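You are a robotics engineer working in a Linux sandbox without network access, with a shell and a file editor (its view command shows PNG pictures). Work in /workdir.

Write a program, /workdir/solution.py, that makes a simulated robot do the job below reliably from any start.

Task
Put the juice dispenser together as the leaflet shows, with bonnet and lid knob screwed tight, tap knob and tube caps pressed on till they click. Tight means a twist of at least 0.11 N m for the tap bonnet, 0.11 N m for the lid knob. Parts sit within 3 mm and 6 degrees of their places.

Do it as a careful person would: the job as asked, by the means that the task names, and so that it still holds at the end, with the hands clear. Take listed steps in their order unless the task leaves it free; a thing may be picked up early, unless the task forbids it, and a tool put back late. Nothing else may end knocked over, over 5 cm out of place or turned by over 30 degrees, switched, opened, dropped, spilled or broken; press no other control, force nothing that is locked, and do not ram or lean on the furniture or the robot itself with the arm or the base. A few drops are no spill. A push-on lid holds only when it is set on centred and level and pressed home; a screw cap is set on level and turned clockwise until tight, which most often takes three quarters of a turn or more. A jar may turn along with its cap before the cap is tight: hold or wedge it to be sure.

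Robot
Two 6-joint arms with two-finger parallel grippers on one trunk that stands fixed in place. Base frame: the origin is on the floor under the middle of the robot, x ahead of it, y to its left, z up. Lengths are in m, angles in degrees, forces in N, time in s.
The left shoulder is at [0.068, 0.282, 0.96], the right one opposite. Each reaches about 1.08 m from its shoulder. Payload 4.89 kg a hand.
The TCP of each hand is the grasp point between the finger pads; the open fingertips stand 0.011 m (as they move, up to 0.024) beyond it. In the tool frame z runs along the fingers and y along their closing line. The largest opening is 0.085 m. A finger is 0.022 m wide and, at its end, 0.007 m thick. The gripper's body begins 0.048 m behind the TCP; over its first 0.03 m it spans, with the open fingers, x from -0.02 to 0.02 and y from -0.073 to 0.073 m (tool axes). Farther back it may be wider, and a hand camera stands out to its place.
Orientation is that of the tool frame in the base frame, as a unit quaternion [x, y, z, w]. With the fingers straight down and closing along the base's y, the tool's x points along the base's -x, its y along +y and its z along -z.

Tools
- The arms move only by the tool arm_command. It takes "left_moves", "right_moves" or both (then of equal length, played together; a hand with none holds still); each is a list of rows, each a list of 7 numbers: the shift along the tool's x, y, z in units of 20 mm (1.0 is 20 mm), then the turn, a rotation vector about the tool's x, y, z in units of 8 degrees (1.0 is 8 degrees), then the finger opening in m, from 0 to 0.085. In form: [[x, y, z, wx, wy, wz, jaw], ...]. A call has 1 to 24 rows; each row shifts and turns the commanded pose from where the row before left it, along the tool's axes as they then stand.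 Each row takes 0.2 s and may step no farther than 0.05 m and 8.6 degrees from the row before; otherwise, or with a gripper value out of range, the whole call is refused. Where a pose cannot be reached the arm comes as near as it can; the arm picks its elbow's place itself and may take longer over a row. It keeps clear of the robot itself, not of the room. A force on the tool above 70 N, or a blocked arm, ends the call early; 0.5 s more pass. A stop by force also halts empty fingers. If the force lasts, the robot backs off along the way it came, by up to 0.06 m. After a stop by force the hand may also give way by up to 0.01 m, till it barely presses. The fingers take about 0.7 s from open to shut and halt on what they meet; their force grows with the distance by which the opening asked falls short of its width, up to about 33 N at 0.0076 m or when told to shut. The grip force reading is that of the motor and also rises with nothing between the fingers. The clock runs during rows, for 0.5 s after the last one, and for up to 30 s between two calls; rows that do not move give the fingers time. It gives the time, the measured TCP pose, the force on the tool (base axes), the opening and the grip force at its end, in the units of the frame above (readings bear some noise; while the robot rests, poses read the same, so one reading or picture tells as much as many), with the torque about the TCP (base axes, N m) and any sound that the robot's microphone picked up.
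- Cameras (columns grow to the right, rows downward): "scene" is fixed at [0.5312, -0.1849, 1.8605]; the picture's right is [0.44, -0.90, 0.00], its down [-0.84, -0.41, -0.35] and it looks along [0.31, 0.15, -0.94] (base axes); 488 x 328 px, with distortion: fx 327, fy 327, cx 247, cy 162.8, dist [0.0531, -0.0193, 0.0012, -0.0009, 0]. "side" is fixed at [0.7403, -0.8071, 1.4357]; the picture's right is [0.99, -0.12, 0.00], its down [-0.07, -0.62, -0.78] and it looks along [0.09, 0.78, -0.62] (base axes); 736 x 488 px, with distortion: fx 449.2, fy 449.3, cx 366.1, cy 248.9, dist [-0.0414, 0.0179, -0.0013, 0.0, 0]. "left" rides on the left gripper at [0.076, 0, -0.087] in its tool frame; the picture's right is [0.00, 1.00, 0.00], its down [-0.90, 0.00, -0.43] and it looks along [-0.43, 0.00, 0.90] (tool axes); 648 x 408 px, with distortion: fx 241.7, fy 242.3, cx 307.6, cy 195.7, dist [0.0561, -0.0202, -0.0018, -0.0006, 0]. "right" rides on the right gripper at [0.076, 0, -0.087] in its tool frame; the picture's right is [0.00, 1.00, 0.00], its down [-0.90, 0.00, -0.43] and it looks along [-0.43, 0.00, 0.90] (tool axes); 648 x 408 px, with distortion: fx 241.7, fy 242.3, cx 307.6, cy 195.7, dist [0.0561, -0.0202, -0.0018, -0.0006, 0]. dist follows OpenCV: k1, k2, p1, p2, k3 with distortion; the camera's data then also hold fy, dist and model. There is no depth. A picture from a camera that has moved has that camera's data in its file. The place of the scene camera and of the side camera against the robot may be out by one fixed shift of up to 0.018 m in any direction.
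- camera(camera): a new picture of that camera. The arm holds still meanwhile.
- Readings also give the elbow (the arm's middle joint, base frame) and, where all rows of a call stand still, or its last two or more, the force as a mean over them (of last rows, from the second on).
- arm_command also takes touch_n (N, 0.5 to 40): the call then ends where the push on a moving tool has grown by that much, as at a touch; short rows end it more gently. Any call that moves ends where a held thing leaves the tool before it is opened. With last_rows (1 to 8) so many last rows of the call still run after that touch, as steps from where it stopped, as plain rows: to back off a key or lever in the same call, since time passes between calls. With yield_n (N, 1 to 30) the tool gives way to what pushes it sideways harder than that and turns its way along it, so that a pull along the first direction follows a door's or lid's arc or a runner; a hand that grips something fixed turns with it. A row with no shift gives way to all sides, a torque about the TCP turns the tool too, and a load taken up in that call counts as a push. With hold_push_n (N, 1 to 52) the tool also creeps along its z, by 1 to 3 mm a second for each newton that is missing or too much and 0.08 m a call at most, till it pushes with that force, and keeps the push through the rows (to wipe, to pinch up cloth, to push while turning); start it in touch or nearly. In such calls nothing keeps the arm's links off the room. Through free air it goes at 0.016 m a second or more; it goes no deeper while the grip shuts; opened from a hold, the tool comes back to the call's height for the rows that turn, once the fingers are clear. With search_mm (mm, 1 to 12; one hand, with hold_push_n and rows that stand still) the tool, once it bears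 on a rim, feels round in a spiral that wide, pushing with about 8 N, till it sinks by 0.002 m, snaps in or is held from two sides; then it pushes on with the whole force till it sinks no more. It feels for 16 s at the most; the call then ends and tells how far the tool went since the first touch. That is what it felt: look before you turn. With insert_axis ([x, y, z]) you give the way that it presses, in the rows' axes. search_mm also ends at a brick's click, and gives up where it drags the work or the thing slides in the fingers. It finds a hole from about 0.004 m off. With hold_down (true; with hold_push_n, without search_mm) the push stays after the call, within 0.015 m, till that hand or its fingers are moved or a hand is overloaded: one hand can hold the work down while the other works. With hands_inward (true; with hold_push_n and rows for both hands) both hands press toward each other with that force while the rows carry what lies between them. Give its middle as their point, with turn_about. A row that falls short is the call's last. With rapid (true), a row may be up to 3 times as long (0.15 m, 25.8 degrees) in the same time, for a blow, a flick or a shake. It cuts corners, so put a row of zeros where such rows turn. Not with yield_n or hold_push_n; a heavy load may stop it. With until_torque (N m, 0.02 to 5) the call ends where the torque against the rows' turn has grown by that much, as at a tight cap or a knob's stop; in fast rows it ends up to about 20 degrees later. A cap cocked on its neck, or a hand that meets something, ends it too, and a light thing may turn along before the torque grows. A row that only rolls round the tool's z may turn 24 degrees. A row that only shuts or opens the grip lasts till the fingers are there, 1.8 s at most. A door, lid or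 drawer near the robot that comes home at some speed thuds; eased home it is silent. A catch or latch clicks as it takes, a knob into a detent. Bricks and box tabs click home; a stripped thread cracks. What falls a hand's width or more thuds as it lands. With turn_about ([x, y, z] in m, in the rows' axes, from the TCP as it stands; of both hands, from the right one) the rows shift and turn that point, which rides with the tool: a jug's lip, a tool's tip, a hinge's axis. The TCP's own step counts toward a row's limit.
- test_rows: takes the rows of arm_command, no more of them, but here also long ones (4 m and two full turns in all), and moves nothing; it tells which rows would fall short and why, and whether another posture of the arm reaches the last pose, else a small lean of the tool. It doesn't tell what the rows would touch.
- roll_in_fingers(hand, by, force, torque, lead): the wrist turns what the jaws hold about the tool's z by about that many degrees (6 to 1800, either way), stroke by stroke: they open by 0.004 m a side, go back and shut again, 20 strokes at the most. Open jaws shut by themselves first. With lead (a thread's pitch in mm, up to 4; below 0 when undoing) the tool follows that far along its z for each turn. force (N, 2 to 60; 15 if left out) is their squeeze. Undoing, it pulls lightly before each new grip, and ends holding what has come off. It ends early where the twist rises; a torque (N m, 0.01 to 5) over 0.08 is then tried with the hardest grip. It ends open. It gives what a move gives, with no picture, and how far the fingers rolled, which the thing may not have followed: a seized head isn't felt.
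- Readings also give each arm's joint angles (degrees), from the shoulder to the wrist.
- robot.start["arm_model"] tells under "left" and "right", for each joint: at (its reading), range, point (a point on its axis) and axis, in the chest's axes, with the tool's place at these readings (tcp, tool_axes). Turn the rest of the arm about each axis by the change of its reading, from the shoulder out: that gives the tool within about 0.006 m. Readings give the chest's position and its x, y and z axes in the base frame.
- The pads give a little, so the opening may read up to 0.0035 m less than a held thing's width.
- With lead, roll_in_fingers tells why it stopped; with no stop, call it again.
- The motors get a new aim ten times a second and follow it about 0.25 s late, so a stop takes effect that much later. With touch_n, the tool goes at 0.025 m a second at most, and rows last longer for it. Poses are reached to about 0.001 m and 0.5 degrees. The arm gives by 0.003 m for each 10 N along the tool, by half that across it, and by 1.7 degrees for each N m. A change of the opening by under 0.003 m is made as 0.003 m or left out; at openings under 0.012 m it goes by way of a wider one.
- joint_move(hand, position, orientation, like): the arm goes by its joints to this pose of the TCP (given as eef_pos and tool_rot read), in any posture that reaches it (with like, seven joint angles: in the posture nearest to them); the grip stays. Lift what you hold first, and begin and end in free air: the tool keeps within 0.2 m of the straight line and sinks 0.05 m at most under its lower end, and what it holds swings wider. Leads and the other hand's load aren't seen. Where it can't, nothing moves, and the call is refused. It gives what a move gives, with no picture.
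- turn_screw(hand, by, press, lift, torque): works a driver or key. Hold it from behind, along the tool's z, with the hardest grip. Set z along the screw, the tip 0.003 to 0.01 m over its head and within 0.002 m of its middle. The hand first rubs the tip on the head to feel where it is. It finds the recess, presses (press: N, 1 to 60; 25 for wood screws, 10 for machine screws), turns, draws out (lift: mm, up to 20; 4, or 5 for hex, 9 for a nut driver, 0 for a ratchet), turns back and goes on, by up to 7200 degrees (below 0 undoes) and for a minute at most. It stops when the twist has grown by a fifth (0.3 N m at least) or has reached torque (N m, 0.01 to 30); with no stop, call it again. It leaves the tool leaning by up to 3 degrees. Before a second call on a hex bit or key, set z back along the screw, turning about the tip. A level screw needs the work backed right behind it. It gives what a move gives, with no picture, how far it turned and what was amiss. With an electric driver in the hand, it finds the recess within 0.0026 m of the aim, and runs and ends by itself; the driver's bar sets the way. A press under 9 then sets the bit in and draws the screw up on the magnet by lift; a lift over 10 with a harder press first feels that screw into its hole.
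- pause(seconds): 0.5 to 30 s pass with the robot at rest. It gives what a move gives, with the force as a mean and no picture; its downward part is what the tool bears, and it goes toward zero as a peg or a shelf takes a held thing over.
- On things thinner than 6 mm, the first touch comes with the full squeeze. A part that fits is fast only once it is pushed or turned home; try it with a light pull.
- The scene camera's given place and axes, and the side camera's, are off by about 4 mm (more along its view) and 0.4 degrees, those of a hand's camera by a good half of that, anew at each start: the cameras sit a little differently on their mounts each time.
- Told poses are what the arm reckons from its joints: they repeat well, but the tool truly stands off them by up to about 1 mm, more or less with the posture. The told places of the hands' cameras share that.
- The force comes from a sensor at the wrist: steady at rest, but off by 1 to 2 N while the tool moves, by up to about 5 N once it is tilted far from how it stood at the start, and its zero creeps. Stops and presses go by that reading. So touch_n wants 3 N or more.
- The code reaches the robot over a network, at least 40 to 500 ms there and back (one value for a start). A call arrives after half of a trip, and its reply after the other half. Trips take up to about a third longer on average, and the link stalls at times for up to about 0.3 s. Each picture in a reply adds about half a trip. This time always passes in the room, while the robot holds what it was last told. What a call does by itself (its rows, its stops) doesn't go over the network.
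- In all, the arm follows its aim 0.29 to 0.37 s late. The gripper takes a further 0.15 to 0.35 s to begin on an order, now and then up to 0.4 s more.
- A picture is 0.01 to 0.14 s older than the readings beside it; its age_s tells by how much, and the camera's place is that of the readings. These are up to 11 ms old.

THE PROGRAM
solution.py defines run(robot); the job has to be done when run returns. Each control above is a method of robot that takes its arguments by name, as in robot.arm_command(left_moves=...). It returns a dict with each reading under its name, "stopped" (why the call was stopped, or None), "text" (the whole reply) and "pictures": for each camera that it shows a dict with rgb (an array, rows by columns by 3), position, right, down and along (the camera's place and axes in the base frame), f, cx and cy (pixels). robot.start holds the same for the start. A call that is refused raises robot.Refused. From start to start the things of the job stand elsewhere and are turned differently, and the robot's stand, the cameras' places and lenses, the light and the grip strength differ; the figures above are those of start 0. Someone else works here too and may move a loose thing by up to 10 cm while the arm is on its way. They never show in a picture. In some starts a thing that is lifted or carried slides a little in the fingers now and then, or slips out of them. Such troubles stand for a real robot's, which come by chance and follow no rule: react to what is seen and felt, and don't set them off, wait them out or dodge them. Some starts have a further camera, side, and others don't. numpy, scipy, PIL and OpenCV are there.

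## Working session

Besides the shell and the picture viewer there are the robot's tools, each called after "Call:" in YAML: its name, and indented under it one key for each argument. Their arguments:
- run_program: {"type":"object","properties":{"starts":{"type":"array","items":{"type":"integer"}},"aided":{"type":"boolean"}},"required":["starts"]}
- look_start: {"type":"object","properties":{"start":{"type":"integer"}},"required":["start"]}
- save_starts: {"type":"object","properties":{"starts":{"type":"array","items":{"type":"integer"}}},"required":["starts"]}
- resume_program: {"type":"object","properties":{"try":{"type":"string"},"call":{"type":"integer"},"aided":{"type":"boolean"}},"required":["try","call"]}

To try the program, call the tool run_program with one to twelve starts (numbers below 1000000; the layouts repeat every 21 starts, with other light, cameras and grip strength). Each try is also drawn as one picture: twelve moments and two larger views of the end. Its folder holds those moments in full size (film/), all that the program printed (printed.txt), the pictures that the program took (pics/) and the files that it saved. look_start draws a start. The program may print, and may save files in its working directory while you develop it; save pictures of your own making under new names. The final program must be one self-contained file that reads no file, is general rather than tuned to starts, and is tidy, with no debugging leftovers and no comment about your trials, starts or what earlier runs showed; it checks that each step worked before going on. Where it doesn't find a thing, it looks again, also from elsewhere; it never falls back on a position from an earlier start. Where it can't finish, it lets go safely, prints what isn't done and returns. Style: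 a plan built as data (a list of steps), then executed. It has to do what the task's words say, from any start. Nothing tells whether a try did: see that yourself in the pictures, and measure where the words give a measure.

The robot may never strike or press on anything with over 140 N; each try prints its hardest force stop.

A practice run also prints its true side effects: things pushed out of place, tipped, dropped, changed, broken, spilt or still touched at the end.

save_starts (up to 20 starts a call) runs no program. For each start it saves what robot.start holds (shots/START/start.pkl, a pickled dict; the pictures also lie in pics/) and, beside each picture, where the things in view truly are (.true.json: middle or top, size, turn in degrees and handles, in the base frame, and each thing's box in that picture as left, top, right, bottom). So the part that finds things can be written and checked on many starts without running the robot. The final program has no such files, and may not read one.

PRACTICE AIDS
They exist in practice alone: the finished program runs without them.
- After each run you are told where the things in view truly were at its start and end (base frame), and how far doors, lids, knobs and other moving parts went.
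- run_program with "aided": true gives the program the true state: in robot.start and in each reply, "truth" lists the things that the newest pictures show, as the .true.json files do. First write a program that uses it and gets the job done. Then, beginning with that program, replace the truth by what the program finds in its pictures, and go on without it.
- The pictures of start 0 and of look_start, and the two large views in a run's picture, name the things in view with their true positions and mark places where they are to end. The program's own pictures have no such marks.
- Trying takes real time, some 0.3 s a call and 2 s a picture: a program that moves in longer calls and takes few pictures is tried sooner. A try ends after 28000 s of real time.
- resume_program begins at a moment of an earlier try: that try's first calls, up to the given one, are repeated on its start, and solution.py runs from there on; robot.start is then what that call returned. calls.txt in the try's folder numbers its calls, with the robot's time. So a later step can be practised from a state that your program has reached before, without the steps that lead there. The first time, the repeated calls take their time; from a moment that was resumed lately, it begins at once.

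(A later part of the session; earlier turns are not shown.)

```bash
cd /workdir && cat src/f_plan.py src/x_dev.py src/z_log.py build.sh
```

```text
# ---------------------------------------------------------------- the plan

@dataclass
class Seat:
    """Where a part belongs on its host (mm). Its heights above that place: `entry`, where it meets the host
    if it misses; `loose`, where it lies till it is fastened; `hover`, from where it goes straight down."""
    host: str
    at: tuple
    entry: float
    hover: float
    loose: float = 0.0


SEATS = {
    "pan": Seat("stand", (130, 0, 12), entry=5, hover=40),
    "grate": Seat("pan", (0, 0, 4), entry=16, hover=50),
    "tank": Seat("stand", (0, 0, 112), entry=14, hover=45),
    "plunger": Seat("tank", (125, 0, 16), entry=30, hover=60),
    "bonnet": Seat("plunger", (0, 0, 18), entry=40, hover=75, loose=11),
    "tap knob": Seat("plunger", (0, 0, 48), entry=10, hover=45, loose=1),
    "ice tube": Seat("tank", (0, -34, 4), entry=17, hover=150),
    "infuser": Seat("tank", (0, 36, 4), entry=17, hover=150),
    "ice cap": Seat("ice tube", (0, 0, 103), entry=9, hover=55, loose=1),
    "infuser cap": Seat("infuser", (0, 0, 103), entry=9, hover=55, loose=1),
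    "lid": Seat("tank", (0, 0, 127), entry=8, hover=55),
    "lid knob": Seat("lid", (0, 0, 26), entry=12, hover=45, loose=3),
}


@dataclass
class Step:
    """An action of the job on a part. `push` (N) bears on a part while it is screwed on;
    `steady` is what the other hand holds down meanwhile."""
    action: str
    part: str
    push: float = 0.0
    steady: str = ""

    def __str__(self):
        return f"{self.action} the {self.part}"


PLAN = [
    Step("position", "stand"),
    Step("place", "pan"),
    Step("place", "grate"),
    Step("place", "tank"),
    Step("place", "plunger"),
    Step("place", "bonnet"),
    Step("screw", "bonnet", push=3),
    Step("place", "tap knob"),
    Step("press", "tap knob", steady="tank"),
    Step("straighten", "tank"),
    Step("place", "ice tube"),
    Step("place", "infuser"),
    Step("place", "ice cap"),
    Step("press", "ice cap"),
    Step("place", "infuser cap"),
    Step("press", "infuser cap"),
    Step("place", "lid"),
    Step("place", "lid knob"),
    Step("screw", "lid knob", push=15),
]

RELAY_COST = 6.0


@dataclass
class Carry:
    """A way to take a part by one grasp and put it at `goal` by another of the same kind."""
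    cost: float
    arm: Arm
    take: Pose
    put: Pose
    goal: Pose


def cheapest(carries):
    return min(filter(None, carries), key=lambda carry: carry.cost, default=None)


class Planner:
    """Works out which arm does what from where. It moves nothing."""

    def __init__(self, room, arms):
        self.room, self.arms = room, arms

    def seat(self, name):
        host = self.room.things[SEATS[name].host]
        return upright(*host @ (np.array(SEATS[name].at) * MM), host.yaw)

    def holds(self, name, pose, rise=0.0):
        """The grasps by which a part can be held at that pose: {(arm, kind): (cost, grasp)}."""
        rise = max(rise, GRIPS[name].standoff)
        return {(arm, kind): found for arm in self.arms for kind, found in usable_grasps(arm, name, pose, rise).items()}

    @staticmethod
    def carry(takes, puts, goal):
        return cheapest(Carry(takes[key][0] + puts[key][0], key[0], takes[key][1].pose, puts[key][1].pose, goal)
                        for key in takes if key in puts)

    def free_places(self, name, stand_poses=()):
        """Poses on the table where the part has room, the handiest first."""
        radius = max(norm(solid.half) + solid.r for solid in SHAPES[name]) * MM
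        spots = self.room.table @ level_grid(TABLE_HALF - radius - 0.04, 0.02).reshape(-1, 3)
        balls = np.stack([np.c_[spots + height * UP, np.full(len(spots), radius)] for height in (0.01, 0.06, 0.13)])
        gap = self.room.clearance(balls, ("table", name)).min(0)
        for pose in stand_poses:
            gap = np.minimum(gap, distance_to("stand", pose, balls[..., :3]).min(0) - radius)
        reach = np.sort([norm((spots - arm_base(arm.side))[:, :2]) for arm in self.arms], 0)
        cost = np.maximum(reach - [[0.75], [0.85]], 0).sum(0) + 3 * np.maximum(0.08 - gap, 0)
        cost += 0.15 * (norm(spots - self.room.things[name].p) + norm(spots - self.room.things["stand"].p))
        cost[gap < 0.025] = np.inf
        while np.isfinite(cost.min()):
            spot = spots[cost.argmin()]
            cost[norm(spots - spot) < 0.06] = np.inf
            for yaw in (0,) if GRIPS[name].round else range(0, 360 if name == "tank" else 180, 45):
                pose = upright(*spot, self.room.things["stand"].yaw + yaw)
                gaps = [gap_between(name, pose, "stand", other) for other in stand_poses]
                if min(*gaps, *self.room.clearance(balls_round(name, pose), ("table", name))) > 0.02:
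                    yield pose

    def next_carry(self, name):
        """The carry that brings a part to its seat or, if that is awkward, to a place from where it is easier."""
        seat = self.seat(name)
        takes, puts = self.holds(name, self.room.things[name]), self.holds(name, seat, SEATS[name].hover * MM)
        if not takes or not puts:
            raise Trouble(f"no hand can get at the {name}" + ("'s seat" if takes else ""))
        puts = {key: (cost + (grasp.kind[0] / 8) ** 2, grasp) for key, (cost, grasp) in puts.items()}
        best = self.carry(takes, puts, seat)
        least = sum(min(cost for cost, _ in holds.values()) for holds in (takes, puts)) + RELAY_COST
        for pose in islice(self.free_places(name), 40):
            if best and best.cost < least + 4:
                break
            holds = self.holds(name, pose)
            first, second = self.carry(takes, holds, pose), self.carry(holds, puts, seat)
            if first:
                first.cost += RELAY_COST + (second.cost if second else 100)
                best = cheapest([best, first])
        if not best:
            raise Trouble(f"the {name} cannot be carried anywhere")
        return best

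    def carry_aside(self, name, takes, stand_poses=()):
        """The carry that brings a part to a free place on the table."""
        carries = (self.carry(takes, self.holds(name, pose), pose) for pose in self.free_places(name, stand_poses))
        best = min(islice(filter(None, carries), 6), key=lambda carry: carry.cost // 3, default=None)
        if not best:
            raise Trouble(f"there is no free place for the {name}")
        return best

    def upright_yaws(self, arm, name, tcp, opening, gap):
        """The longest run of yaws at which the hand, fingers down, is free at that place and can come from above."""
        yaws = np.arange(0, 360, 3)
        tools = [Pose(tcp, tool_rot(yaw)) for yaw in yaws]
        free = arm.reaches(tools) & arm.reaches([tool.raised(0.06) for tool in tools])
        free &= arm.ball_gaps(tools, opening, (name, SEATS[name].host)).min(1) > gap
        yaws, free = np.roll(yaws, -free.argmin()), np.roll(free, -free.argmin())
        return np.unwrap(max(np.split(yaws, np.flatnonzero(~free)), key=len)[1:], period=360)

    def stroke(self, name):
        """How to screw a part: the arm, its pose where a stroke begins and the stroke's angle. None if none can."""
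        tcp = self.seat(name) @ grasps(name)[0].pose.p + 0.004 * UP
        runs = {arm: self.upright_yaws(arm, name, tcp, GRIPS[name].opening, 0.003) for arm in self.arms}
        arm = max(runs, key=lambda arm: min(len(runs[arm]), 50) - 10 * norm(tcp - arm_base(arm.side)))
        if len(runs[arm]) < 12:
            return None
        angle = min(np.ptp(runs[arm]), 120)
        return arm, Pose(tcp, tool_rot(runs[arm].mean() + angle / 2)), angle

    def pressing(self, step):
        """How to press a part: the arm, its pose at the touch, and the other hand's grasp. None if none can."""
        top = self.seat(step.part).p + (GRIPS[step.part].top * MM + tip_reach(0)) * UP
        ways = []
        for arm in self.arms:
            tools = [Pose(top, tool_rot(yaw)) for yaw in self.upright_yaws(arm, step.part, top, 0, 0.004)[::4]]
            if not tools:
                continue
            costs = crowding(arm.ball_gaps(tools, 0, (step.part,))) + strain(arm, tools)
            if not step.steady:
                ways += [(cost, arm, tool, None) for cost, tool in zip(costs, tools)]
                continue
            held = self.room.things[step.steady]
            for grasp_cost, grasp in usable_grasps(arm.other, step.steady, held, GRIPS[step.steady].standoff).values():
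                lever = norm((held @ grasp.pose.p - top)[:2])
                gaps = apart(arm.other.balls([held @ grasp.pose], OPEN), arm.balls(tools + [t.raised(0.1) for t in tools], OPEN))
                ways += [(cost + grasp_cost - 100 * min(gap, 0.09) - 150 * lever, arm, tool, grasp.pose)
                         for cost, tool, gap in zip(costs, tools, gaps.reshape(2, -1).min(0)) if gap > 0.04 and lever > 0.17]
        return min(ways, key=lambda way: way[0])[1:] if ways else None

    def in_the_way(self, way, steps):
        """The loose parts that have to make room if the stand is slid along these poses and the steps are done there.

        None if the steps cannot be done there.
        """
        room = self.room
        with room.imagined():
            movers = [name for name, pose in room.without("stand", "leaflet", *room.hosts).items()
                      if any(gap_between(name, pose, "stand", other) < 0.02 for other in way[1:])]
            room.things = room.without(*movers)
            room.move("stand", way[-1])
            for step in steps:
                if step.action == "place":
                    if not self.holds(step.part, self.seat(step.part), SEATS[step.part].hover * MM):
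                        return None
                    if step.part not in movers and not self.holds(step.part, room.things[step.part]):
                        movers.append(step.part)
                    room.things[step.part] = self.seat(step.part)
                elif step.action == "screw" and not self.stroke(step.part):
                    return None
                elif step.action == "press" and not self.pressing(step):
                    return None
        return movers

    def site(self, steps):
        """The shortest slide of the stand to where both arms can do the steps: its poses and the parts in the way."""
        stand = self.room.things["stand"]
        shifts, tried = shift_grid((320, 320, 0), 10), []
        axis, tap = (np.sort([norm((stand @ point + shifts - arm_base(arm.side))[:, :2]) for arm in self.arms], 0)
                     for point in ((0, 0, 0), np.array(SEATS["plunger"].at) * MM))
        stretch = np.max([axis[0] - 0.83, axis[1] - 0.92, tap[0] - 0.87], 0)
        cost = 0.5 * norm(shifts) + 0.02 * shifts.any(1) + 1.5 * np.maximum(stretch, 0)
        for k in np.argsort(cost):
            shift, goal = shifts[k], stand.shifted(shifts[k])
            if stretch[k] > 0.04 or any(norm(shift - other) < 0.025 for other in tried):
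                continue
            way = [stand.shifted(share * shift) for share in np.linspace(0, 1, 1 + int(np.ceil(norm(shift) / 0.02)))]
            if shift.any() and not (self.room.holds(balls_round("stand", goal)[:, :3], 0.015) and
                                    gap_between("stand", goal, "leaflet", self.room.things["leaflet"]) > 0.02):
                continue
            movers = self.in_the_way(way, steps)
            if movers is not None:
                return way, movers
            tried.append(shift)
            if len(tried) == 30:
                break
        raise Trouble("there is no place where both arms can work on the stand")


import pickle
np.set_printoptions(precision=4, suppress=True, linewidth=200)
TRUE_NAMES = {"juice dispenser stand": "stand", "drip pan": "pan", "drip grate": "grate", "juice tank": "tank", "tap plunger": "plunger",
    "ice tube": "ice tube", "fruit infuser": "infuser", "tank lid": "lid", "tap bonnet": "bonnet", "tap knob": "tap knob",
    "ice tube cap": "ice cap", "fruit infuser cap": "infuser cap", "lid knob": "lid knob", "juice dispenser leaflet": "leaflet"}
def true_poses(truth):
    out = {}
    for t in truth:
        n = TRUE_NAMES.get(t["name"])
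        if n is None: continue
        yaw = t["yaw"] - 90
        P = upright(*t["centre"][:2], t["foot_top_z"][0], yaw)
        if n == "stand": P = P @ Pose((-0.0435, 0, 0))
        if n == "tank": P = P @ Pose((-0.0325, 0, 0))
        if n == "leaflet":
            P = upright(*t["centre"][:2], 0.75, t["yaw"] + 90) @ Pose((-0.085, 0, 0), rot((0, -56, 0)))
        P.true_tilt = t["tilt"]
        out[n] = P
    return out
import time, builtins, traceback
_T = {}; _RAW = {}; _LOG = open("log.txt", "w"); _SNAP = []; _N = [0, 0, 0.0]
def _log(*a): print("[%d p%d %.0f]" % tuple(_N), *a, file=_LOG, flush=True)
def _upd(o):
    for t in o.get("truth", []): _RAW[TRUE_NAMES.get(t["name"])] = t
    _T.update(true_poses(o.get("truth", [])))
def _err(n, P):
    if n not in _T: return "at %s tilt %.1f" % (P.p.round(4), P.tilt)
    t = _RAW[n]; c = P @ ({"stand": .0435, "tank": .0325}.get(n, 0), 0, {"tap knob": .013, "lid knob": .0145, "lid": .019}.get(n, GRIPS[n].top * MM / 2))
    return "err %s%s tilt %.1f/%s" % (((c - t["centre"]) / MM).round(1), "" if is_round(n) else " yaw %.1f" % wrap(P.yaw - _T[n].yaw, 180), P.tilt, t["tilt"])
class _Bot:
    def __init__(s, r): s.r = r; s.start = r.start; s.Refused = r.Refused; _upd(r.start)
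    def __getattr__(s, k):
        def f(**kw):
            t0 = time.time(); o = getattr(s.r, k)(**kw); _upd(o); _N[0] += 1; _N[1] += k == "camera"; _N[2] = o.get("clock", _N[2]); _TM[k == "camera"] += time.time() - t0
            if k == "camera":
                p = dict(o["pictures"][kw["camera"]]); p["rgb"] = cv2.imencode(".webp", p["rgb"], [cv2.IMWRITE_WEBP_QUALITY, 101])[1]
                a = {a.name: a for a in _JOB[0].arms}.get(kw["camera"]); R = _JOB[0].room
                _SNAP.append(dict(cam=kw["camera"], pic=p, truth=list(_RAW.values()), tool=a and (a.pose.p, a.pose.R), width=a and a.width, tag=str(_JOB[0].todo[0]),
                    things={n: (P.p, P.R) for n, P in R.things.items()}, hosts=dict(R.hosts), table=R.table and (R.table.p, R.table.R), load=a and a.load, mount=a and a.mount and (a.mount.p, a.mount.R),
                    by=[f.name for f in traceback.extract_stack()[-6:-1]]))
            for l in o["text"].split("\n"):
                if l.startswith("heard") or "short" in l and not l.startswith("truth"): _log("    TEXT", l[:200])
            if o.get("stopped") and "as much as was asked" not in o["stopped"]: _log("    STOP", o["stopped"][:150])
            return o
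        return f
_JOB = []; _TM = [0, 0]
def _wrap(cls, name, say):
    f = getattr(cls, name)
    def g(s, *a, **k):
        try: r = f(s, *a, **k)
        except Trouble as e:
            if not getattr(e, "seen", 0): e.seen = 1; _log("TROUBLE in", name, e, "support %.2f" % _SUP[0])
            raise
        m = say(s, r, *a)
        if m: _log(m)
        return r
    setattr(cls, name, g)
_SUP = [0]; _fo = fit_outline
def fit_outline(*a):
    r = _fo(*a); _SUP[0] = r[1]; return r
def _rel(n):
    if n not in _T or n not in SEATS: return ""
    h = SEATS[n].host; Q = _T[h].inv() @ _T[n]
    return "true off %s yaw %.0f tilt %s" % ((Q.p / MM - SEATS[n].at).round(1), 0 if is_round(n) else wrap(Q.yaw, 180), _RAW[n]["tilt"])
_PECK = []
_wrap(Job, "__init__", lambda s, r, *a: _JOB.append(s))
_wrap(Job, "spot", lambda s, r, v, n, *a: "    spot %s %.2f moved %.1f %s" % (n, _SUP[0], r / MM, _err(n, s.room.things[n])))
_wrap(Job, "spot_load", lambda s, r, a, v: "    load %s %.2f slide %.1f %s" % (a.load, _SUP[0], r / MM, _err(a.load, s.room.things[a.load])))
_wrap(Job, "pick", lambda s, r, n, c: "  picked %s %s lean %.0f cost %.0f goal %s" % (n, c.arm.name, 180 - c.put.tilt, c.cost, c.goal.p.round(3)))
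_wrap(Job, "survey", lambda s, r: "SURVEY " + "; ".join("%s %s" % (n, _err(n, P)) for n, P in s.room.things.items() if n != "leaflet" and (n not in _T or norm(P.p - _T[n].p) > .003)))
_wrap(Chart, "find", lambda s, r, n, *a: "    find %s %.2f" % (n, r[1]) if r[1] < 0.58 else None)
_wrap(Arm, "feel", lambda s, r, g, f: _PECK.append(round((s.pose.p - g.p)[2] / MM - 6, 1)) if f == 3 else None)
_wrap(Job, "insert", lambda s, r, a: "  PECKS %s %d %s" % (a.load, len(_PECK), [float(_PECK.pop(0)) for _ in list(_PECK)]))
_wrap(Job, "check_seat", lambda s, r, a, n, *h: "    seat %s %s" % (n, ((s.planner.seat(n).inv() @ s.room.things[n]).p / MM).round(1)))
_wrap(Job, "clear_hands", lambda s, r: None)
_wrap(Planner, "site", lambda s, r, st: "  site %s %s" % ((r[0][-1].p - r[0][0].p).round(2), r[1]))
_wrap(Arm, "send", lambda s, r, rows: "      f %.1f tq %.2f z %.4f %s" % (s.force[2], s.torque[2], s.pose.p[2], r and r[:20]) if s.jaw == 0 and _JOB[0].todo and _JOB[0].todo[0].action in ("screw", "press") and (abs(s.force[2]) > 2.5 or r) else None)
for _a in ("position", "place", "screw", "press", "straighten"): _wrap(Job, _a, lambda s, r, st: "DONE %s %s" % (st, _rel(st.part)))
_work = Job.work
def _skipping(s):
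    global ATTEMPTS
    ATTEMPTS = 3
    for _ in range(3):
        _work(s)
        if not s.todo or not _T: return
        st = s.todo.pop(0); _log("SKIPPED", st, _RAW[st.part])
        if st.part in ("stand", "tank") and st.action != "straighten": return
        if st.action == "place":
            gone = [st.part] + [n for n in SEATS if SEATS[n].host == st.part]
            s.todo = [x for x in s.todo if x.part not in gone]; SEARCH_ORDER.remove(st.part); s.room.things[st.part] = _T[st.part]
Job.work = _skipping
_run = run
def run(robot):
    t = time.time()
    try: _run(_Bot(robot))
    except Exception: _log("CRASH", traceback.format_exc())
    for n in SEATS:
        if _T: _log("END", n, _rel(n))
    _log("FINISHED", len(_JOB[0].todo), "left; real %.0f s" % (time.time() - t), np.round(_TM))
    pickle.dump(_SNAP, open("snap.pkl", "wb"))
#!/bin/bash
# usage: build.sh [extra dev files...]
cd /workdir; cat src/[a-w]_*.py > solution.py; for f in "$@"; do cat src/$f.py >> solution.py; done; python3 -m py_compile solution.py
```

```bash
cd /workdir && cat src/c_vision.py src/c_wfind.py
```

```text
# ---------------------------------------------------------------- pictures

# Straight stretches of the open hand's outline as its camera sees them (tool frame, mm; mirrored in y).
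HAND_OUTLINE = np.array([
    [(-10.2, 42.39, 6.05), (-9.45, 41.96, -25.44)], [(6.97, 42.31, 10.21), (-4.01, 41.66, 8.74)],
    [(10.33, 48.49, 8.54), (10.85, 43.19, 7.7)], [(8.5, 54.77, -10.58), (8.94, 54.5, -21.56)],
    [(9.71, 66.33, -35.83), (8.58, 61.38, -32.87)], [(13.7, 71.47, -46.45), (13.67, 71.95, -42.85)],
    [(18.02, 30.29, -48.12), (18.0, 24.22, -55.21)], [(11.77, 4.05, -49.98), (12.63, 10.2, -49.53)],
    [(11.51, 2.39, -50.64), (13.79, -2.22, -52.54)]])


def hand_shadow(opening):
    """The border of what the left half of the hand hides from its camera (tool frame)."""
    w, tip = opening / 2 / MM, tip_reach(opening) / MM
    return np.array([(13, 72, -72), (11, w + 34, tip - 49), (10, w + 23, tip - 45), (9, w + 14, tip - 20),
                     (11.5, w + 8, tip - 8), (11.5, w + 8, tip), (11.5, w - 0.5, tip), (-11, w - 0.5, tip),
                     (-11, w - 1, tip - 38), (-12, max(w - 5, 0), tip - 47), (22, min(w, 18), -50), (22, 0, -50),
                     (0, 0, -85), (0, 72, -85)]) * MM


class View:
    """A picture with its camera. A hand's picture comes with the hand's pose and opening, and with
    the correction of the camera's told place on it."""

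    def __init__(self, picture, tool=None, opening=OPEN, mount=Pose()):
        told = Pose(picture["position"], np.array([picture[k] for k in ("right", "down", "along")], float).T)
        self.pose, self.tool, self.opening = told @ mount, tool, opening
        self.focal = np.array([picture["f"], picture.get("fy", picture["f"])])
        self.centre = np.array([picture["cx"], picture["cy"]])
        self.dist = np.array(picture.get("dist", np.zeros(5)), float)
        self.rgb = cv2.GaussianBlur(np.asarray(picture["rgb"], np.float32)[:, :, :3], (0, 0), 0.6)
        self.clear = np.zeros(self.rgb.shape[:2], np.uint8)
        self.clear[3:-3, 3:-3] = 1
        for sign in (-1, 1) if tool else ():
            cv2.fillPoly(self.clear, [self.project(tool @ (hand_shadow(opening) * (1, sign, 1))).astype(np.int32)], 0)

    @cached_property
    def grain(self):
        grain = edge_grain(self.rgb, 0.05)
        return cv2.GaussianBlur(grain, (0, 0), 0.6) - 0.7 * cv2.GaussianBlur(grain, (0, 0), 2.5)

    @cached_property
    def level(self):
        return np.log(np.median(self.rgb[::4, ::4], (0, 1)) + 10).mean()

    def from_hand(self):
        """The same view in the hand's frame."""
        view = copy(self)
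        view.pose, view.tool = self.tool.inv() @ self.pose, Pose()
        return view

    def project(self, points):
        """Pixels of points in the base frame; far outside the picture for what is not before the lens."""
        local = (points - self.pose.p) @ self.pose.R
        depth = np.maximum(local[..., 2], 1e-3)
        x, y = local[..., 0] / depth, local[..., 1] / depth
        r2 = np.minimum(x * x + y * y, 3.0)
        k1, k2, p1, p2, k3 = self.dist
        radial = 1 + r2 * (k1 + r2 * (k2 + r2 * k3))
        xy = np.stack([x * radial + 2 * p1 * x * y + p2 * (r2 + 2 * x * x),
                       y * radial + p1 * (r2 + 2 * y * y) + 2 * p2 * x * y], -1)
        return np.clip(xy * self.focal + self.centre, -2000, 2000)

    def sample(self, image, pixels, how=cv2.INTER_LINEAR):
        grid = pixels.astype(np.float32).reshape(-1, pixels.shape[-2], 2)
        return cv2.remap(image, grid, None, how).reshape(pixels.shape[:-1] + image.shape[2:])

    def sees(self, pixels):
        return self.sample(self.clear, pixels, cv2.INTER_NEAREST) > 0

    def trace(self, outline):
        """Pixels and unit normals of outline points (x, y, z and a tangent)."""
        pixels = self.project(outline[:, :3])
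        along = self.project(outline[:, :3] + 1e-4 * outline[:, 3:]) - pixels
        return pixels, along[:, ::-1] * (-1, 1) / np.maximum(norm(along), 1e-9)[:, None]

    def edges(self, pixels, normals, spread):
        """For each pixel: how far along its normal the likeliest edge lies, and how clear that edge is (0 to 1)."""
        steps = np.arange(-3 * spread - 1, 3 * spread + 1.01, 0.25)
        across = pixels[:, None] + steps[:, None] * normals[:, None]
        along = normals[:, None, ::-1] * (-1, 1)
        colours = np.mean([self.sample(self.rgb, across + k * along, cv2.INTER_CUBIC) for k in (-1.2, 0, 1.2)], 0)
        slope = norm(colours[:, 4:] - colours[:, :-4]) / (colours.mean((1, 2)) + 25)[:, None]
        before, here, after, steps = slope[:, :-2], slope[:, 1:-1], slope[:, 2:], steps[3:-3]
        merit = (here >= before) * (here > after) * np.sqrt(here) * np.exp(-0.5 * (steps / spread) ** 2)
        best = np.arange(len(pixels)), merit.argmax(1)
        before, here, after = before[best], here[best], after[best]
        offset = steps[best[1]] + np.clip(0.125 * (before - after) / np.minimum(before - 2 * here + after, -1e-9), -1, 1)
        return offset, (merit[best] > 0) * here ** 2 / (here ** 2 + 0.07 ** 2)


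def edge_grain(rgb, faint):
    """For each pixel: the direction across its edge as (cos 2a, sin 2a), shorter where the edge is faint."""
    dx, dy = (cv2.Sobel(rgb, cv2.CV_32F, *order, scale=0.125) for order in ((1, 0), (0, 1)))
    xx, yy, xy = (dx * dx).sum(2), (dy * dy).sum(2), (dx * dy).sum(2)
    floor = (faint * (cv2.blur(rgb.mean(2), (7, 7)) + 25)) ** 2
    return np.stack([xx - yy, 2 * xy], -1) / (xx + yy + floor)[..., None]


def doubled(directions):
    x, y = directions[..., 0], directions[..., 1]
    return np.stack([x * x - y * y, 2 * x * y], -1)


def placed(pose, outline):
    return np.c_[pose @ outline[:, :3], outline[:, 3:] @ pose.R.T]


def whole_outline(name, pose, eye):
    outline = np.vstack([solid.outline(pose.inv() @ eye) for solid in SHAPES[name]])
    return outline * (MM, MM, MM, 1, 1, 1)


def unhidden(points, eye, things):
    """Which points no thing ({name: pose}) hides from the eye."""
    way = (eye - points) / norm(eye - points)[:, None]
    steps = np.r_[1:30:1.5, 30:300:4] * MM
    rays = points[:, None] + way[:, None] * steps[steps < norm(eye - points).min(), None]
    clear = np.ones(len(points), bool)
    for name, pose in things.items():
        near = norm(rays - pose.p) < extent(name)
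        if name != "leaflet" and near.any():
            local = pose.inv() @ rays[near]
            near[near] = np.min([solid.distance(local) for solid in SHAPES[name] if solid.opaque], 0) < -0.3 * MM
            clear &= ~near.any(1)
    return clear


def seen_outline(name, pose, view, others):
    """The points of a part's outline that the view shows, in the part's frame."""
    outline = whole_outline(name, pose, view.pose.p)
    points = pose @ outline[:, :3]
    shown = view.sees(view.project(points))
    if view.tool:
        shown |= (np.abs(view.tool.inv() @ points) < (0.03, view.opening / 2 - MM, 0.03)).all(1)
    if shown.any():
        shown[shown] = unhidden(points[shown], view.pose.p, {**others, name: pose})
    return outline[shown]


def nudged(pose, change):
    return Pose(pose.p + change[:3] * MM, rot(change[3:]) @ pose.R)


def fit_outline(pose, sights, freedom, spreads=(2.0, 1.4, 1.0, 0.8, 0.7)):
    """Moves a pose till its outlines, as (view, outline) pairs, lie on edges in the pictures.

    `freedom` tells how far it may shift (mm) and turn about the base's axes. Gives the pose and
    how well the pictures bear it out (0 to 1).
    """
    change, support = np.zeros(6), []
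    for spread in spreads:
        stiffness = np.diag(1 / (np.square(freedom) + 1e-8))
        pull, now, support = -stiffness @ change, nudged(pose, change), []
        for view, outline in sights:
            world = placed(now, outline)
            pixels, normals = view.trace(world)
            offset, clearness = view.edges(pixels, normals, spread)
            moved = view.project(world[:, :3] + 0.1 * MM * np.eye(3)[:, None]) - pixels
            shift = 10 * (moved * normals).sum(2).T
            slopes = np.c_[shift, np.radians(np.cross((world[:, :3] - now.p) / MM, shift))]
            weight = clearness / (1 + (offset / (0.6 * spread)) ** 2)
            stiffness += slopes.T @ (slopes * weight[:, None])
            pull += slopes.T @ (weight * offset)
            support.append(clearness * np.exp(-0.5 * (offset / 0.9) ** 2))
        change += np.linalg.solve(stiffness, pull)
    return nudged(pose, change), float(np.concatenate(support).mean())


def shift_grid(reach, step):
    """Shifts out to `reach` (x, y, z), all in mm."""
    return np.array(list(product(*[np.arange(-(r // step), r // step + 1) * step for r in reach]))) * MM


def best_match(pose, sights, shifts, turns=(0,)):
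    """Of these shifts and turns of a pose, the one whose outlines follow the pictures' edges best."""
    scores = np.zeros((len(turns), len(shifts)))
    for (k, turn), (view, outline) in product(enumerate(turns), sights):
        world = placed(pose.turned(turn), outline)
        for some in np.array_split(world, 1 + len(world) * len(shifts) // 200000):
            grain = view.sample(view.grain, view.project(some[:, :3] + shifts[:, None]))
            scores[k] += np.einsum("ijk,jk->i", grain, doubled(view.trace(some)[1]))
    k, j = np.unravel_index(scores.argmax(), scores.shape)
    return pose.turned(turns[k]).shifted(shifts[j])


def camera_mount(pictures, tool):
    """How a hand's camera sits off its told place, judged by where the open hand shows in its pictures.

    `tool` is the hand's pose at the last of them.
    """
    view = View({**pictures[-1], "rgb": np.mean([picture["rgb"] for picture in pictures], 0)})
    stretches = np.vstack([HAND_OUTLINE, HAND_OUTLINE * (1, -1, 1)]) * MM
    outline = np.array([[*point, *(b - a) / norm(b - a)] for a, b in stretches for point in np.linspace(a, b, 8)])
    sights = [(view, placed(view.pose.inv() @ tool, outline))]
    pose = best_match(view.pose, sights, shift_grid((5, 5, 10), 0.7) @ view.pose.R.T)
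    return fit_outline(pose, sights, (5, 5, 5, 0.35, 0.35, 0.35))[0].inv() @ view.pose


def yellowness(view, points):
    """How yellow the view shows the points, and which of them it shows."""
    pixels = view.project(points)
    return np.log(view.sample(view.rgb, pixels) + 25) @ (0.5, 0.5, -1), view.sees(pixels)


def level_grid(half, cell):
    return np.stack(np.meshgrid(*[np.arange(-h, h, cell) for h in half], [0], indexing="ij"), -1)[:, :, 0]


def find_table(views):
    """The table top's pose: where, before the robot, its outline has wood inside and none outside."""
    cell, size = 0.01, 80
    grid = level_grid((0.25 + size * cell, 0.45 + size * cell), cell) + (0.9, 0, TABLE_Z)
    slope = np.zeros(grid.shape[:2] + (2,), np.float32)
    for view in views:
        yellow, seen = yellowness(view, grid)
        rise = np.stack(np.gradient(cv2.GaussianBlur(yellow, (0, 0), 1.0)), -1)
        slope += np.tanh(rise / 0.08) * cv2.erode(np.uint8(seen), np.ones((7, 7)))[..., None]
    found = []
    for yaw in range(-30, 31):
        stamp = np.zeros((2 * size + 1, 2 * size + 1, 2), np.float32)
        corners = TABLE_HALF * [(1, 1), (-1, 1), (-1, -1), (1, -1)] @ rot(yaw * UP)[:2, :2].T
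        for a, b in zip(corners, np.roll(corners, -1, 0)):
            i, j = np.round(np.linspace(a, b, round(norm(b - a) / cell)) / cell).astype(int).T + size
            np.add.at(stamp, (i, j), (b - a)[::-1] * (-1, 1) / norm(b - a))
        _, score, _, (j, i) = cv2.minMaxLoc(cv2.matchTemplate(slope, stamp, cv2.TM_CCORR))
        found.append((score, *grid[i + size, j + size], yaw))
    return upright(*max(found)[1:])


def find_leaflet(views, table):
    """The leaflet's pose: where no view shows wood on its board, while wood shows before and beside it."""
    cell, rest = 0.01, Pose((0, 0, 0.005), rot((0, -56, 0)))
    grid = table @ level_grid(TABLE_HALF, cell)
    across = np.linspace(-0.23, 0.23, 24)
    yaws = np.arange(-44, 45, 2)
    scores = np.zeros((len(yaws), *grid.shape[:2]))
    usual = [np.percentile(yellow[seen], 60) for yellow, seen in (yellowness(view, grid) for view in views)]
    for up in (-0.02, 0.02, 0.06, 0.12, 0.18, 0.24):
        row = rest @ np.c_[0 * across + up, across, 0 * across]
        yellow, seen = np.array([yellowness(view, grid + max(row[0, 2], 0) * UP) for view in views]).swapaxes(0, 1)
        wood = (seen * (yellow > np.reshape(usual, (-1, 1, 1)) - 0.2)).sum(0) / (seen.sum(0) + 0.1)
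        weights = np.where(np.abs(across) > SHAPES["leaflet"][0].half[1] * MM, 1, -np.sign(up))
        for score, yaw in zip(scores, yaws):
            stamp = np.zeros((61, 61))
            np.add.at(stamp, tuple(np.round(row @ rot(yaw * UP)[:2].T / cell).astype(int).T + 30), weights)
            score += cv2.filter2D(wood, -1, stamp, borderType=cv2.BORDER_CONSTANT)
    has_room = (np.abs(table.inv() @ grid)[..., :2] < TABLE_HALF - 0.14).all(-1)
    k, i, j = np.unravel_index(np.where(has_room, scores, -np.inf).argmax(), scores.shape)
    return upright(*grid[i, j], table.yaw + yaws[k]) @ rest


# ---------------------------------------------------------------- finding things

# For each part, the lowest and highest (red - green, blue - green, brightness) of its top, in logarithms.
TINTS = {
    "tap knob": ((0.5, -0.5, -0.8), (1.6, 0.1, 0.6)),
    "ice cap": ((-1.2, 0.2, -0.8), (-0.25, 0.9, 0.7)),
    "infuser cap": ((-1.1, -1.4, -0.8), (-0.3, -0.45, 0.6)),
    "lid knob": ((-0.15, -0.5, -2.5), (0.15, 0.15, -0.4)),
    "ice tube": ((-0.3, -0.9, -3.5), (0.5, 0.2, -1.1)),
    "infuser": ((-0.1, -0.45, -0.8), (0.15, 0.1, 0.4)),
    "pan": ((-0.12, -0.15, -0.6), (0.08, 0.15, 0.4)),
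    "bonnet": ((-0.1, -0.27, -0.4), (0.1, 0.1, 1.2)),
    "plunger": ((-0.08, -0.2, 0.2), (0.1, 0.1, 1.2)),
    "lid": ((-0.2, -0.3, -0.7), (0.08, 0.1, 1.0)),
}
CELL = 0.002


def is_round(name):
    return all(solid.r and solid.at == (0, 0) for solid in SHAPES[name])


def tint_match(name, pose, views, others):
    """How well the colour of the part's top suits it (0 to 1)."""
    if name not in TINTS:
        return 1.0
    solid = max(SHAPES[name], key=lambda s: s.r + s.half[0])
    spots = pose @ (solid.rim(solid.z1, 0.45 * (solid.r + solid.half[0]))[:, :3] * MM)
    tints = []
    for view in views:
        pixels = view.project(spots)
        shown = view.sees(pixels) & unhidden(spots, view.pose.p, others)
        if shown.mean() > 0.5:
            red, green, blue = np.log(np.median(view.sample(view.rgb, pixels)[shown], 0) + 10)
            tints.append((red - green, blue - green, (red + green + blue) / 3 - view.level))
    if not tints:
        return 0.5
    tint = np.median(tints, 0)
    return float(np.exp(-0.5 * norm((tint - np.clip(tint, *TINTS[name])) / (0.08, 0.12, 0.25)) ** 2))


class Chart:
    """Edges that several views agree on, in level planes over a patch of the table."""

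    def __init__(self, views, frame, half):
        self.views, self.frame = views, frame
        self.axes = [np.arange(-h, h, CELL) for h in half]
        self.planes = {}

    def plane(self, level):
        if level not in self.planes:
            grid = self.frame @ np.stack(np.meshgrid(*self.axes, [level * 2 * CELL]), -1)[:, :, 0]
            total, weights = 0.0, 0.15
            for view in self.views:
                pixels = view.project(grid)
                steep = ((view.pose.p[2] - grid[..., 2]) / norm(grid - view.pose.p)) ** 3
                weight = (steep * cv2.erode(view.sees(pixels).astype(np.uint8), np.ones((3, 3))))[..., None]
                total, weights = total + weight * edge_grain(view.sample(view.rgb, pixels), 0.04), weights + weight
            self.planes[level] = (total / weights).astype(np.float32)
        return self.planes[level]

    def response(self, outline):
        """How well an outline (chart's axes) is borne out with its origin at each cell."""
        size = int(np.ceil(np.abs(outline[:, :2]).max() / CELL))
        cells = np.round(outline[:, :2] / CELL).astype(int) + size
        levels, score = np.round(outline[:, 2] / (2 * CELL)).astype(int), 0.0
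        for level in set(levels):
            stamp = np.zeros((2 * size + 1, 2 * size + 1, 2), np.float32)
            np.add.at(stamp, tuple(cells[levels == level, ::-1].T), -doubled(outline[levels == level, 3:]))
            for k in (0, 1):
                score += cv2.filter2D(self.plane(level)[..., k], -1, stamp[..., k], borderType=cv2.BORDER_CONSTANT)
        return score / len(outline)

    def score(self, outline):
        """The same for one outline in its place."""
        cells = (outline[:, :2] - [axis[0] for axis in self.axes]) / CELL
        levels, score = np.round(outline[:, 2] / (2 * CELL)).astype(int), 0.0
        for level in set(levels):
            grain = cv2.remap(self.plane(level), cells[None, levels == level].astype(np.float32), None, cv2.INTER_LINEAR)
            score -= (grain[0] * doubled(outline[levels == level, 3:])).sum()
        return score / len(outline)

    def candidates(self, name, rest, room, count):
        """The likeliest free places of a part that rests in the given way."""
        eye = np.array([0, 0, 0.6])
        outline = placed(rest, whole_outline(name, rest, eye))
        outline = outline[(np.abs(outline[:, 5]) < 0.5) & unhidden(outline[:, :3], eye, {name: rest})]
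        radial = np.abs((outline[:, :2] * outline[:, 3:5]).sum(1)) < 1e-6
        turning = radial.mean() < 0.2
        yaws = np.arange(0, 360 if rest.tilt > 1 else 180, 5.0) if turning else [0.0]
        best, best_yaw = np.full([len(axis) for axis in self.axes[::-1]], -1.0), 0.0
        for yaw in yaws:
            score = self.response(placed(upright(0, 0, 0, yaw), outline if turning else outline[radial]))
            best, best_yaw = np.maximum(best, score), np.where(score > best, yaw, best_yaw)
        rows, columns = np.nonzero(best == cv2.dilate(best, np.ones((9, 9))))
        found = []
        for k in np.argsort(-best[rows, columns])[:40 * count]:
            spot = self.axes[0][columns[k]], self.axes[1][rows[k]], 0
            pose = upright(*spot, best_yaw[rows[k], columns[k]])
            if not room.holds(self.frame @ pose.p):
                continue
            if not turning and not radial.all():
                pose = max((upright(*spot, yaw) for yaw in np.arange(0, 360, 1.5)),
                           key=lambda turned: self.score(placed(turned, outline)))
            if room.fits(name, self.frame @ pose @ rest):
                found.append(self.frame @ pose @ rest)
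            if len(found) == count:
                break
        return found

    def nearest_views(self, pose):
        views = [view for view in self.views if view.sees(view.project(pose.p[None]))[0]]
        return sorted(views, key=lambda view: norm(view.pose.p - pose.p))[:4]

    def find(self, name, room, rest=Pose(), count=8):
        """The best supported pose of a part, with its merit (0 to 1)."""
        others, best = room.without(name), (None, 0.0)
        poses = self.candidates(name, rest, room, count)
        if name in room.things:
            last = room.things[name]
            poses.append(best_match(last, room.sights(name, last, self.nearest_views(last)), shift_grid((110, 110, 0), 2.5)))
        for pose in poses:
            views = self.nearest_views(pose)
            sights = room.sights(name, pose, views)
            if not sights:
                continue
            pose, support = fit_outline(pose, sights, (4, 4, 0.5, 0, 0, 0 if is_round(name) and rest.tilt < 1 else 4))
            shown = max(len(outline) / len(whole_outline(name, pose, view.pose.p)) for view, outline in sights)
            merit = support * min(1.0, 2 * shown) * (0.3 + 0.7 * tint_match(name, pose, views, others))
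            if merit > best[1]:
                best = pose, merit
        return best
```

```bash
cd /workdir && for s in 63 64 65 68; do echo "=== $s"; grep -v "^\[[0-9]* p[0-9]* [0-9]*\]       f " runs/025_start$s/log.txt | grep -E "TROUBLE|STOP|TEXT|SKIP|PECKS|site|SURVEY|FINISHED|CRASH" | cut -c1-190; done
```

```text
=== 63
[40 p13 63] SURVEY 
[40 p13 63]   site [-0.11  0.09  0.  ] ['tank', 'tap knob']
[86 p18 203] TROUBLE in position the stand does not slide support 0.74
[126 p30 269] SURVEY 
[126 p30 269]   site [-0.06  0.06  0.  ] []
[138 p32 317]   site [0. 0. 0.] []
[158 p35 360]   PECKS pan 1 [0.3]
[183 p39 408]   PECKS grate 1 [0.1]
[202 p42 442] TROUBLE in pick the tank slid in the fingers support 0.49
[242 p54 508] SURVEY 
[261 p57 552]   PECKS tank 1 [0.8]
[286 p61 610]   PECKS plunger 1 [-1.1]
[312 p65 664]   PECKS bonnet 1 [-2.9]
[366 p67 789]     STOP stopped in row 9 (left hand): the torque grew by the amount asked; the commanded pose is now the measured one
[445 p71 918]   PECKS tap knob 15 [11.5, 7.8, 8.2, 7.8, 7.9, 9.6, 6.5, 6.5, 6.9, 7.1, 9.0, 7.4, 6.7, 7.7, 2.8]
[474 p74 965]     TEXT heard: snap
[520 p81 1055]   PECKS ice tube 1 [-0.1]
[538 p84 1090]     TEXT heard: thud
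[538 p84 1090]     STOP stopped in row 6 (left hand): the held thing left the tool; the commanded pose is now the measured one
[538 p84 1090] TROUBLE in place the left arm was stopped on its way: stopped in row 6 (left hand): the held thing left the tool; the commanded pose is now the measured one support 0.75
[604 p95 1264] TROUBLE in survey the infuser is not to be seen support 0.28
[642 p107 1333] TROUBLE in survey the infuser is not to be seen support 0.14
[642 p107 1333] SKIPPED place the infuser {'name': 'fruit infuser', 'centre': [0.759, 0.27, 0.756], 'size': [0.032, 0.032, 0.112], 'yaw': -52.0, 'tilt': 90, 'foot_top_z': [0.739, 0.774]}
[680 p119 1402] SURVEY 
[700 p122 1455]   PECKS ice cap 1 [-0.1]
[718 p124 1481]     TEXT heard: snap
[737 p127 1532]     STOP stopped in row 24 (right hand): the held thing left the tool; the commanded pose is now the measured one
[737 p127 1532] TROUBLE in place the right arm was stopped on its way down: stopped in row 24 (right hand): the held thing left the tool; the commanded pose is now the measured one support 0
[778 p139 1602] SURVEY 
[794 p142 1646] TROUBLE in spot the tank is not where it was support 0.29
[839 p154 1737] SURVEY 
[855 p157 1782] TROUBLE in spot the tank is not where it was support 0.28
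[855 p157 1782] SKIPPED place the lid {'name': 'tank lid', 'centre': [0.79, 0.09, 1.054], 'size': [0.154, 0.154, 0.038], 'yaw': -61.0, 'tilt': 0, 'foot_top_z': [1.035, 1.074]}
[862 p157 1811] FINISHED 0 left; real 2338 s [1987.  145.]
=== 64
[40 p13 56] SURVEY 
[40 p13 56]   site [-0.02  0.03  0.  ] ['infuser']
[72 p17 130]   site [0. 0. 0.] []
[93 p20 168]   PECKS pan 1 [-0.7]
[118 p24 209]   PECKS grate 1 [-0.5]
[127 p26 220] TROUBLE in spot the tank is not where it was support 0.14
[167 p38 282] SURVEY 
[185 p41 322]   PECKS tank 1 [0.1]
[210 p45 368]   PECKS plunger 1 [-0.3]
[235 p49 415]   PECKS bonnet 1 [1.4]
[324 p51 572]     STOP stopped in row 9 (right hand): the torque grew by the amount asked; the commanded pose is now the measured one
[360 p55 631]   PECKS tap knob 1 [2.4]
[388 p58 673]     TEXT heard: snap
[392 p59 676] TROUBLE in check_seat the tap knob does not sit in its place support 0.81
[437 p71 747] SURVEY 
[474 p77 821]   PECKS ice tube 1 [0.1]
[499 p81 866]   PECKS infuser 1 [-0.1]
[543 p87 962]   PECKS ice cap 1 [0.0]
[558 p89 980]     TEXT heard: snap
[604 p95 1075]   PECKS infuser cap 2 [8.4, 0.5]
[619 p97 1094]     TEXT heard: snap
[638 p101 1126] TROUBLE in spot the stand is not where it was support 0.25
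[684 p113 1206] SURVEY tap knob err [-1.  -0.4  3.2] tilt 1.1/0
[700 p116 1247] TROUBLE in spot the stand is not where it was support 0.21
[745 p128 1326] SURVEY tap knob err [-1.  -0.4  3.1] tilt 1.1/0
[761 p131 1367] TROUBLE in spot the stand is not where it was support 0.24
[761 p131 1367] SKIPPED place the lid {'name': 'tank lid', 'centre': [0.722, -0.222, 1.053], 'size': [0.154, 0.154, 0.038], 'yaw': 18.0, 'tilt': 0, 'foot_top_z': [1.033, 1.072]}
[768 p131 1396] FINISHED 0 left; real 1796 s [1549.   95.]
=== 65
[40 p13 51] SURVEY 
[40 p13 51]   site [-0.06 -0.05  0.  ] ['pan']
[71 p17 123]   site [0. 0. 0.] []
[91 p20 162]   PECKS pan 1 [0.7]
[116 p24 201]   PECKS grate 1 [0.3]
[135 p27 231] TROUBLE in pick the tank slid in the fingers support 0.52
[175 p39 285] SURVEY 
[194 p42 326]   PECKS tank 1 [-3.3]
[218 p46 366]   PECKS plunger 1 [-0.2]
[243 p50 411]   PECKS bonnet 1 [-3.0]
[297 p52 522]     STOP stopped in row 10 (left hand): the torque grew by the amount asked; the commanded pose is now the measured one
[441 p56 694] TROUBLE in insert the tap knob does not enter its seat support 0.81
[487 p68 769] SURVEY tank err [ 4.4  2.7 -3.3] yaw -1.2 tilt 0.1/6; bonnet err [1.3 2.6 6.6] tilt 0.2/6; plunger err [1.6 3.1 4.8] tilt 0.2/6
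[510 p71 816]   PECKS tap knob 39 [11.5, 9.7, 9.3, 8.6, 6.6, 6.6, 6.6, 6.2, 6.2, 6.3, 6.2, 6.2, 6.0, 6.2, 6.1, 6.0, 6.3, 6.6, 6.6, 6.6, 6.7, 6.5, 6.0, 6.0, 6.3, 6.6, 6.5, 6.6, 6.6, 6.7, 6.5,
[512 p71 819]     TEXT heard: thud, thud, thud, thud
[514 p72 820] TROUBLE in check_seat the tap knob does not sit in its place support 0.43
[558 p84 881] TROUBLE in survey the tap knob is not to be seen support 0.32
[558 p84 881] SKIPPED place the tap knob {'name': 'tap knob', 'centre': [0.76, 1.765, 0.012], 'size': [0.025, 0.025, 0.026], 'yaw': 60.0, 'tilt': 78, 'foot_top_z': [-0.008, 0.032]}
[596 p96 939] SURVEY tank err [ 4.4  3.1 -3.3] yaw -0.7 tilt 0.1/7; bonnet err [0.7 1.1 7.5] tilt 0.1/7; plunger err [2.  1.7 6.7] tilt 0.3/7
[617 p100 986] TROUBLE in spot the tank is not where it was support 0.34
[668 p112 1067] SURVEY tank err [ 4.1  3.  -3.1] yaw -0.1 tilt 0.1/7; bonnet err [0.7 0.1 7.7] tilt 0.1/7; plunger err [2.  0.7 6.9] tilt 0.3/7
[798 p115 1222] TROUBLE in insert the ice tube does not enter its seat support 0.37
[846 p127 1302] SURVEY 
[870 p130 1354]   PECKS ice tube 39 [20.2, 20.0, 20.0, 20.2, 19.7, 19.5, 19.9, 19.9, 20.2, 20.0, 19.9, 19.6, 19.4, 19.4, 19.4, 19.2, 19.1, 19.6, 19.6, 19.8, 19.8, 19.9, 19.8, 19.9, 19.5, 19.
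[895 p134 1399]   PECKS infuser 1 [0.4]
[934 p138 1458]   PECKS ice cap 6 [7.3, 6.9, 7.3, 7.0, 7.0, -0.6]
[951 p140 1478]     TEXT heard: snap
[974 p144 1518]   PECKS infuser cap 1 [0.1]
[992 p146 1539]     TEXT heard: snap
[1035 p152 1628]   PECKS lid 1 [0.4]
[1079 p158 1722]   PECKS lid knob 1 [-0.2]
[1131 p160 1849]     STOP stopped in row 18 (left hand): the torque grew by the amount asked; the commanded pose is now the measured one
[1146 p161 1872] FINISHED 0 left; real 2811 s [2560.  104.]
=== 68
[40 p13 60] SURVEY 
[40 p13 60]   site [-0.03 -0.02  0.  ] ['plunger']
[71 p17 139]   site [0. 0. 0.] []
[91 p20 178]   PECKS pan 1 [0.3]
[117 p24 224]   PECKS grate 1 [-0.7]
[141 p28 262]   PECKS tank 1 [1.1]
[165 p32 311]   PECKS plunger 1 [0.7]
[190 p36 359]   PECKS bonnet 1 [4.6]
[244 p38 479]     STOP stopped in row 13 (left hand): the torque grew by the amount asked; the commanded pose is now the measured one
[263 p39 506] TROUBLE in check_seat the bonnet does not sit in its place support 0.89
[304 p51 572] SURVEY plunger err [ 2.1 -0.4 -4.7] tilt 0.3/0
[315 p52 605]     STOP stopped in row 5 (left hand): the torque grew by the amount asked; the commanded pose is now the measured one
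[326 p53 620] TROUBLE in check_seat the bonnet does not sit in its place support 0.90
[366 p65 683] SURVEY plunger err [ 1.7  1.1 -4.3] tilt 0.3/0
[377 p66 714]     STOP stopped in row 5 (left hand): the torque grew by the amount asked; the commanded pose is now the measured one
[388 p67 729] TROUBLE in check_seat the bonnet does not sit in its place support 0.91
[388 p67 729] SKIPPED screw the bonnet {'name': 'tap bonnet', 'centre': [0.678, 0.13, 0.894], 'size': [0.04, 0.04, 0.016], 'yaw': -28.0, 'tilt': 0, 'foot_top_z': [0.886, 0.902]}
[428 p79 791] SURVEY plunger err [ 2.1 -0.5 -4.3] tilt 0.3/0
[488 p82 893]   PECKS tap knob 14 [8.8, 8.2, 8.3, 9.8, 8.5, 9.3, 10.2, 11.1, 10.3, 8.4, 6.4, 4.5, 4.7, 4.4]
[492 p83 898] TROUBLE in check_seat the tap knob does not sit in its place support 0.74
[532 p95 959] TROUBLE in survey the tap knob is not to be seen support 0.46
[570 p107 1026] TROUBLE in survey the tap knob is not to be seen support 0.53
[570 p107 1026] SKIPPED place the tap knob {'name': 'tap knob', 'centre': [0.676, 0.134, 0.93], 'size': [0.025, 0.025, 0.026], 'yaw': 122.0, 'tilt': 0, 'foot_top_z': [0.917, 0.943]}
[608 p119 1092] SURVEY plunger err [ 3.5 -0.2 -4.6] tilt 0.2/0
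[645 p125 1172]   PECKS ice tube 1 [-0.7]
[670 p129 1223]   PECKS infuser 1 [0.6]
[694 p133 1271]   PECKS ice cap 1 [1.1]
[710 p135 1294]     TEXT heard: snap
[727 p138 1328]     TEXT heard: thud
[727 p138 1328]     STOP stopped in row 8 (left hand): the held thing left the tool; the commanded pose is now the measured one
[727 p138 1328] TROUBLE in place the left arm was stopped on its way: stopped in row 8 (left hand): the held thing left the tool; the commanded pose is now the measured one support 0.76
[788 p150 1423] SURVEY plunger err [ 2.   0.1 -4.4] tilt 0.2/0; tap knob err [1. 9. 0.] tilt 0.0/0
[917 p153 1606] TROUBLE in insert the infuser cap does not enter its seat support 0.74
[963 p165 1693] SURVEY plunger err [ 2.2 -0.3 -4.5] tilt 0.2/0; tap knob err [1. 9. 0.] tilt 0.0/0
[1092 p168 1877] TROUBLE in insert the infuser cap does not enter its seat support 0.74
[1092 p168 1877] SKIPPED place the infuser cap {'name': 'fruit infuser cap', 'centre': [0.802, 0.085, 0.978], 'size': [0.039, 0.039, 0.015], 'yaw': 121.0, 'tilt': 180, 'foot_top_z': [0.97, 0
[1100 p168 1905] FINISHED 3 left; real 2745 s [2424.  145.]
```

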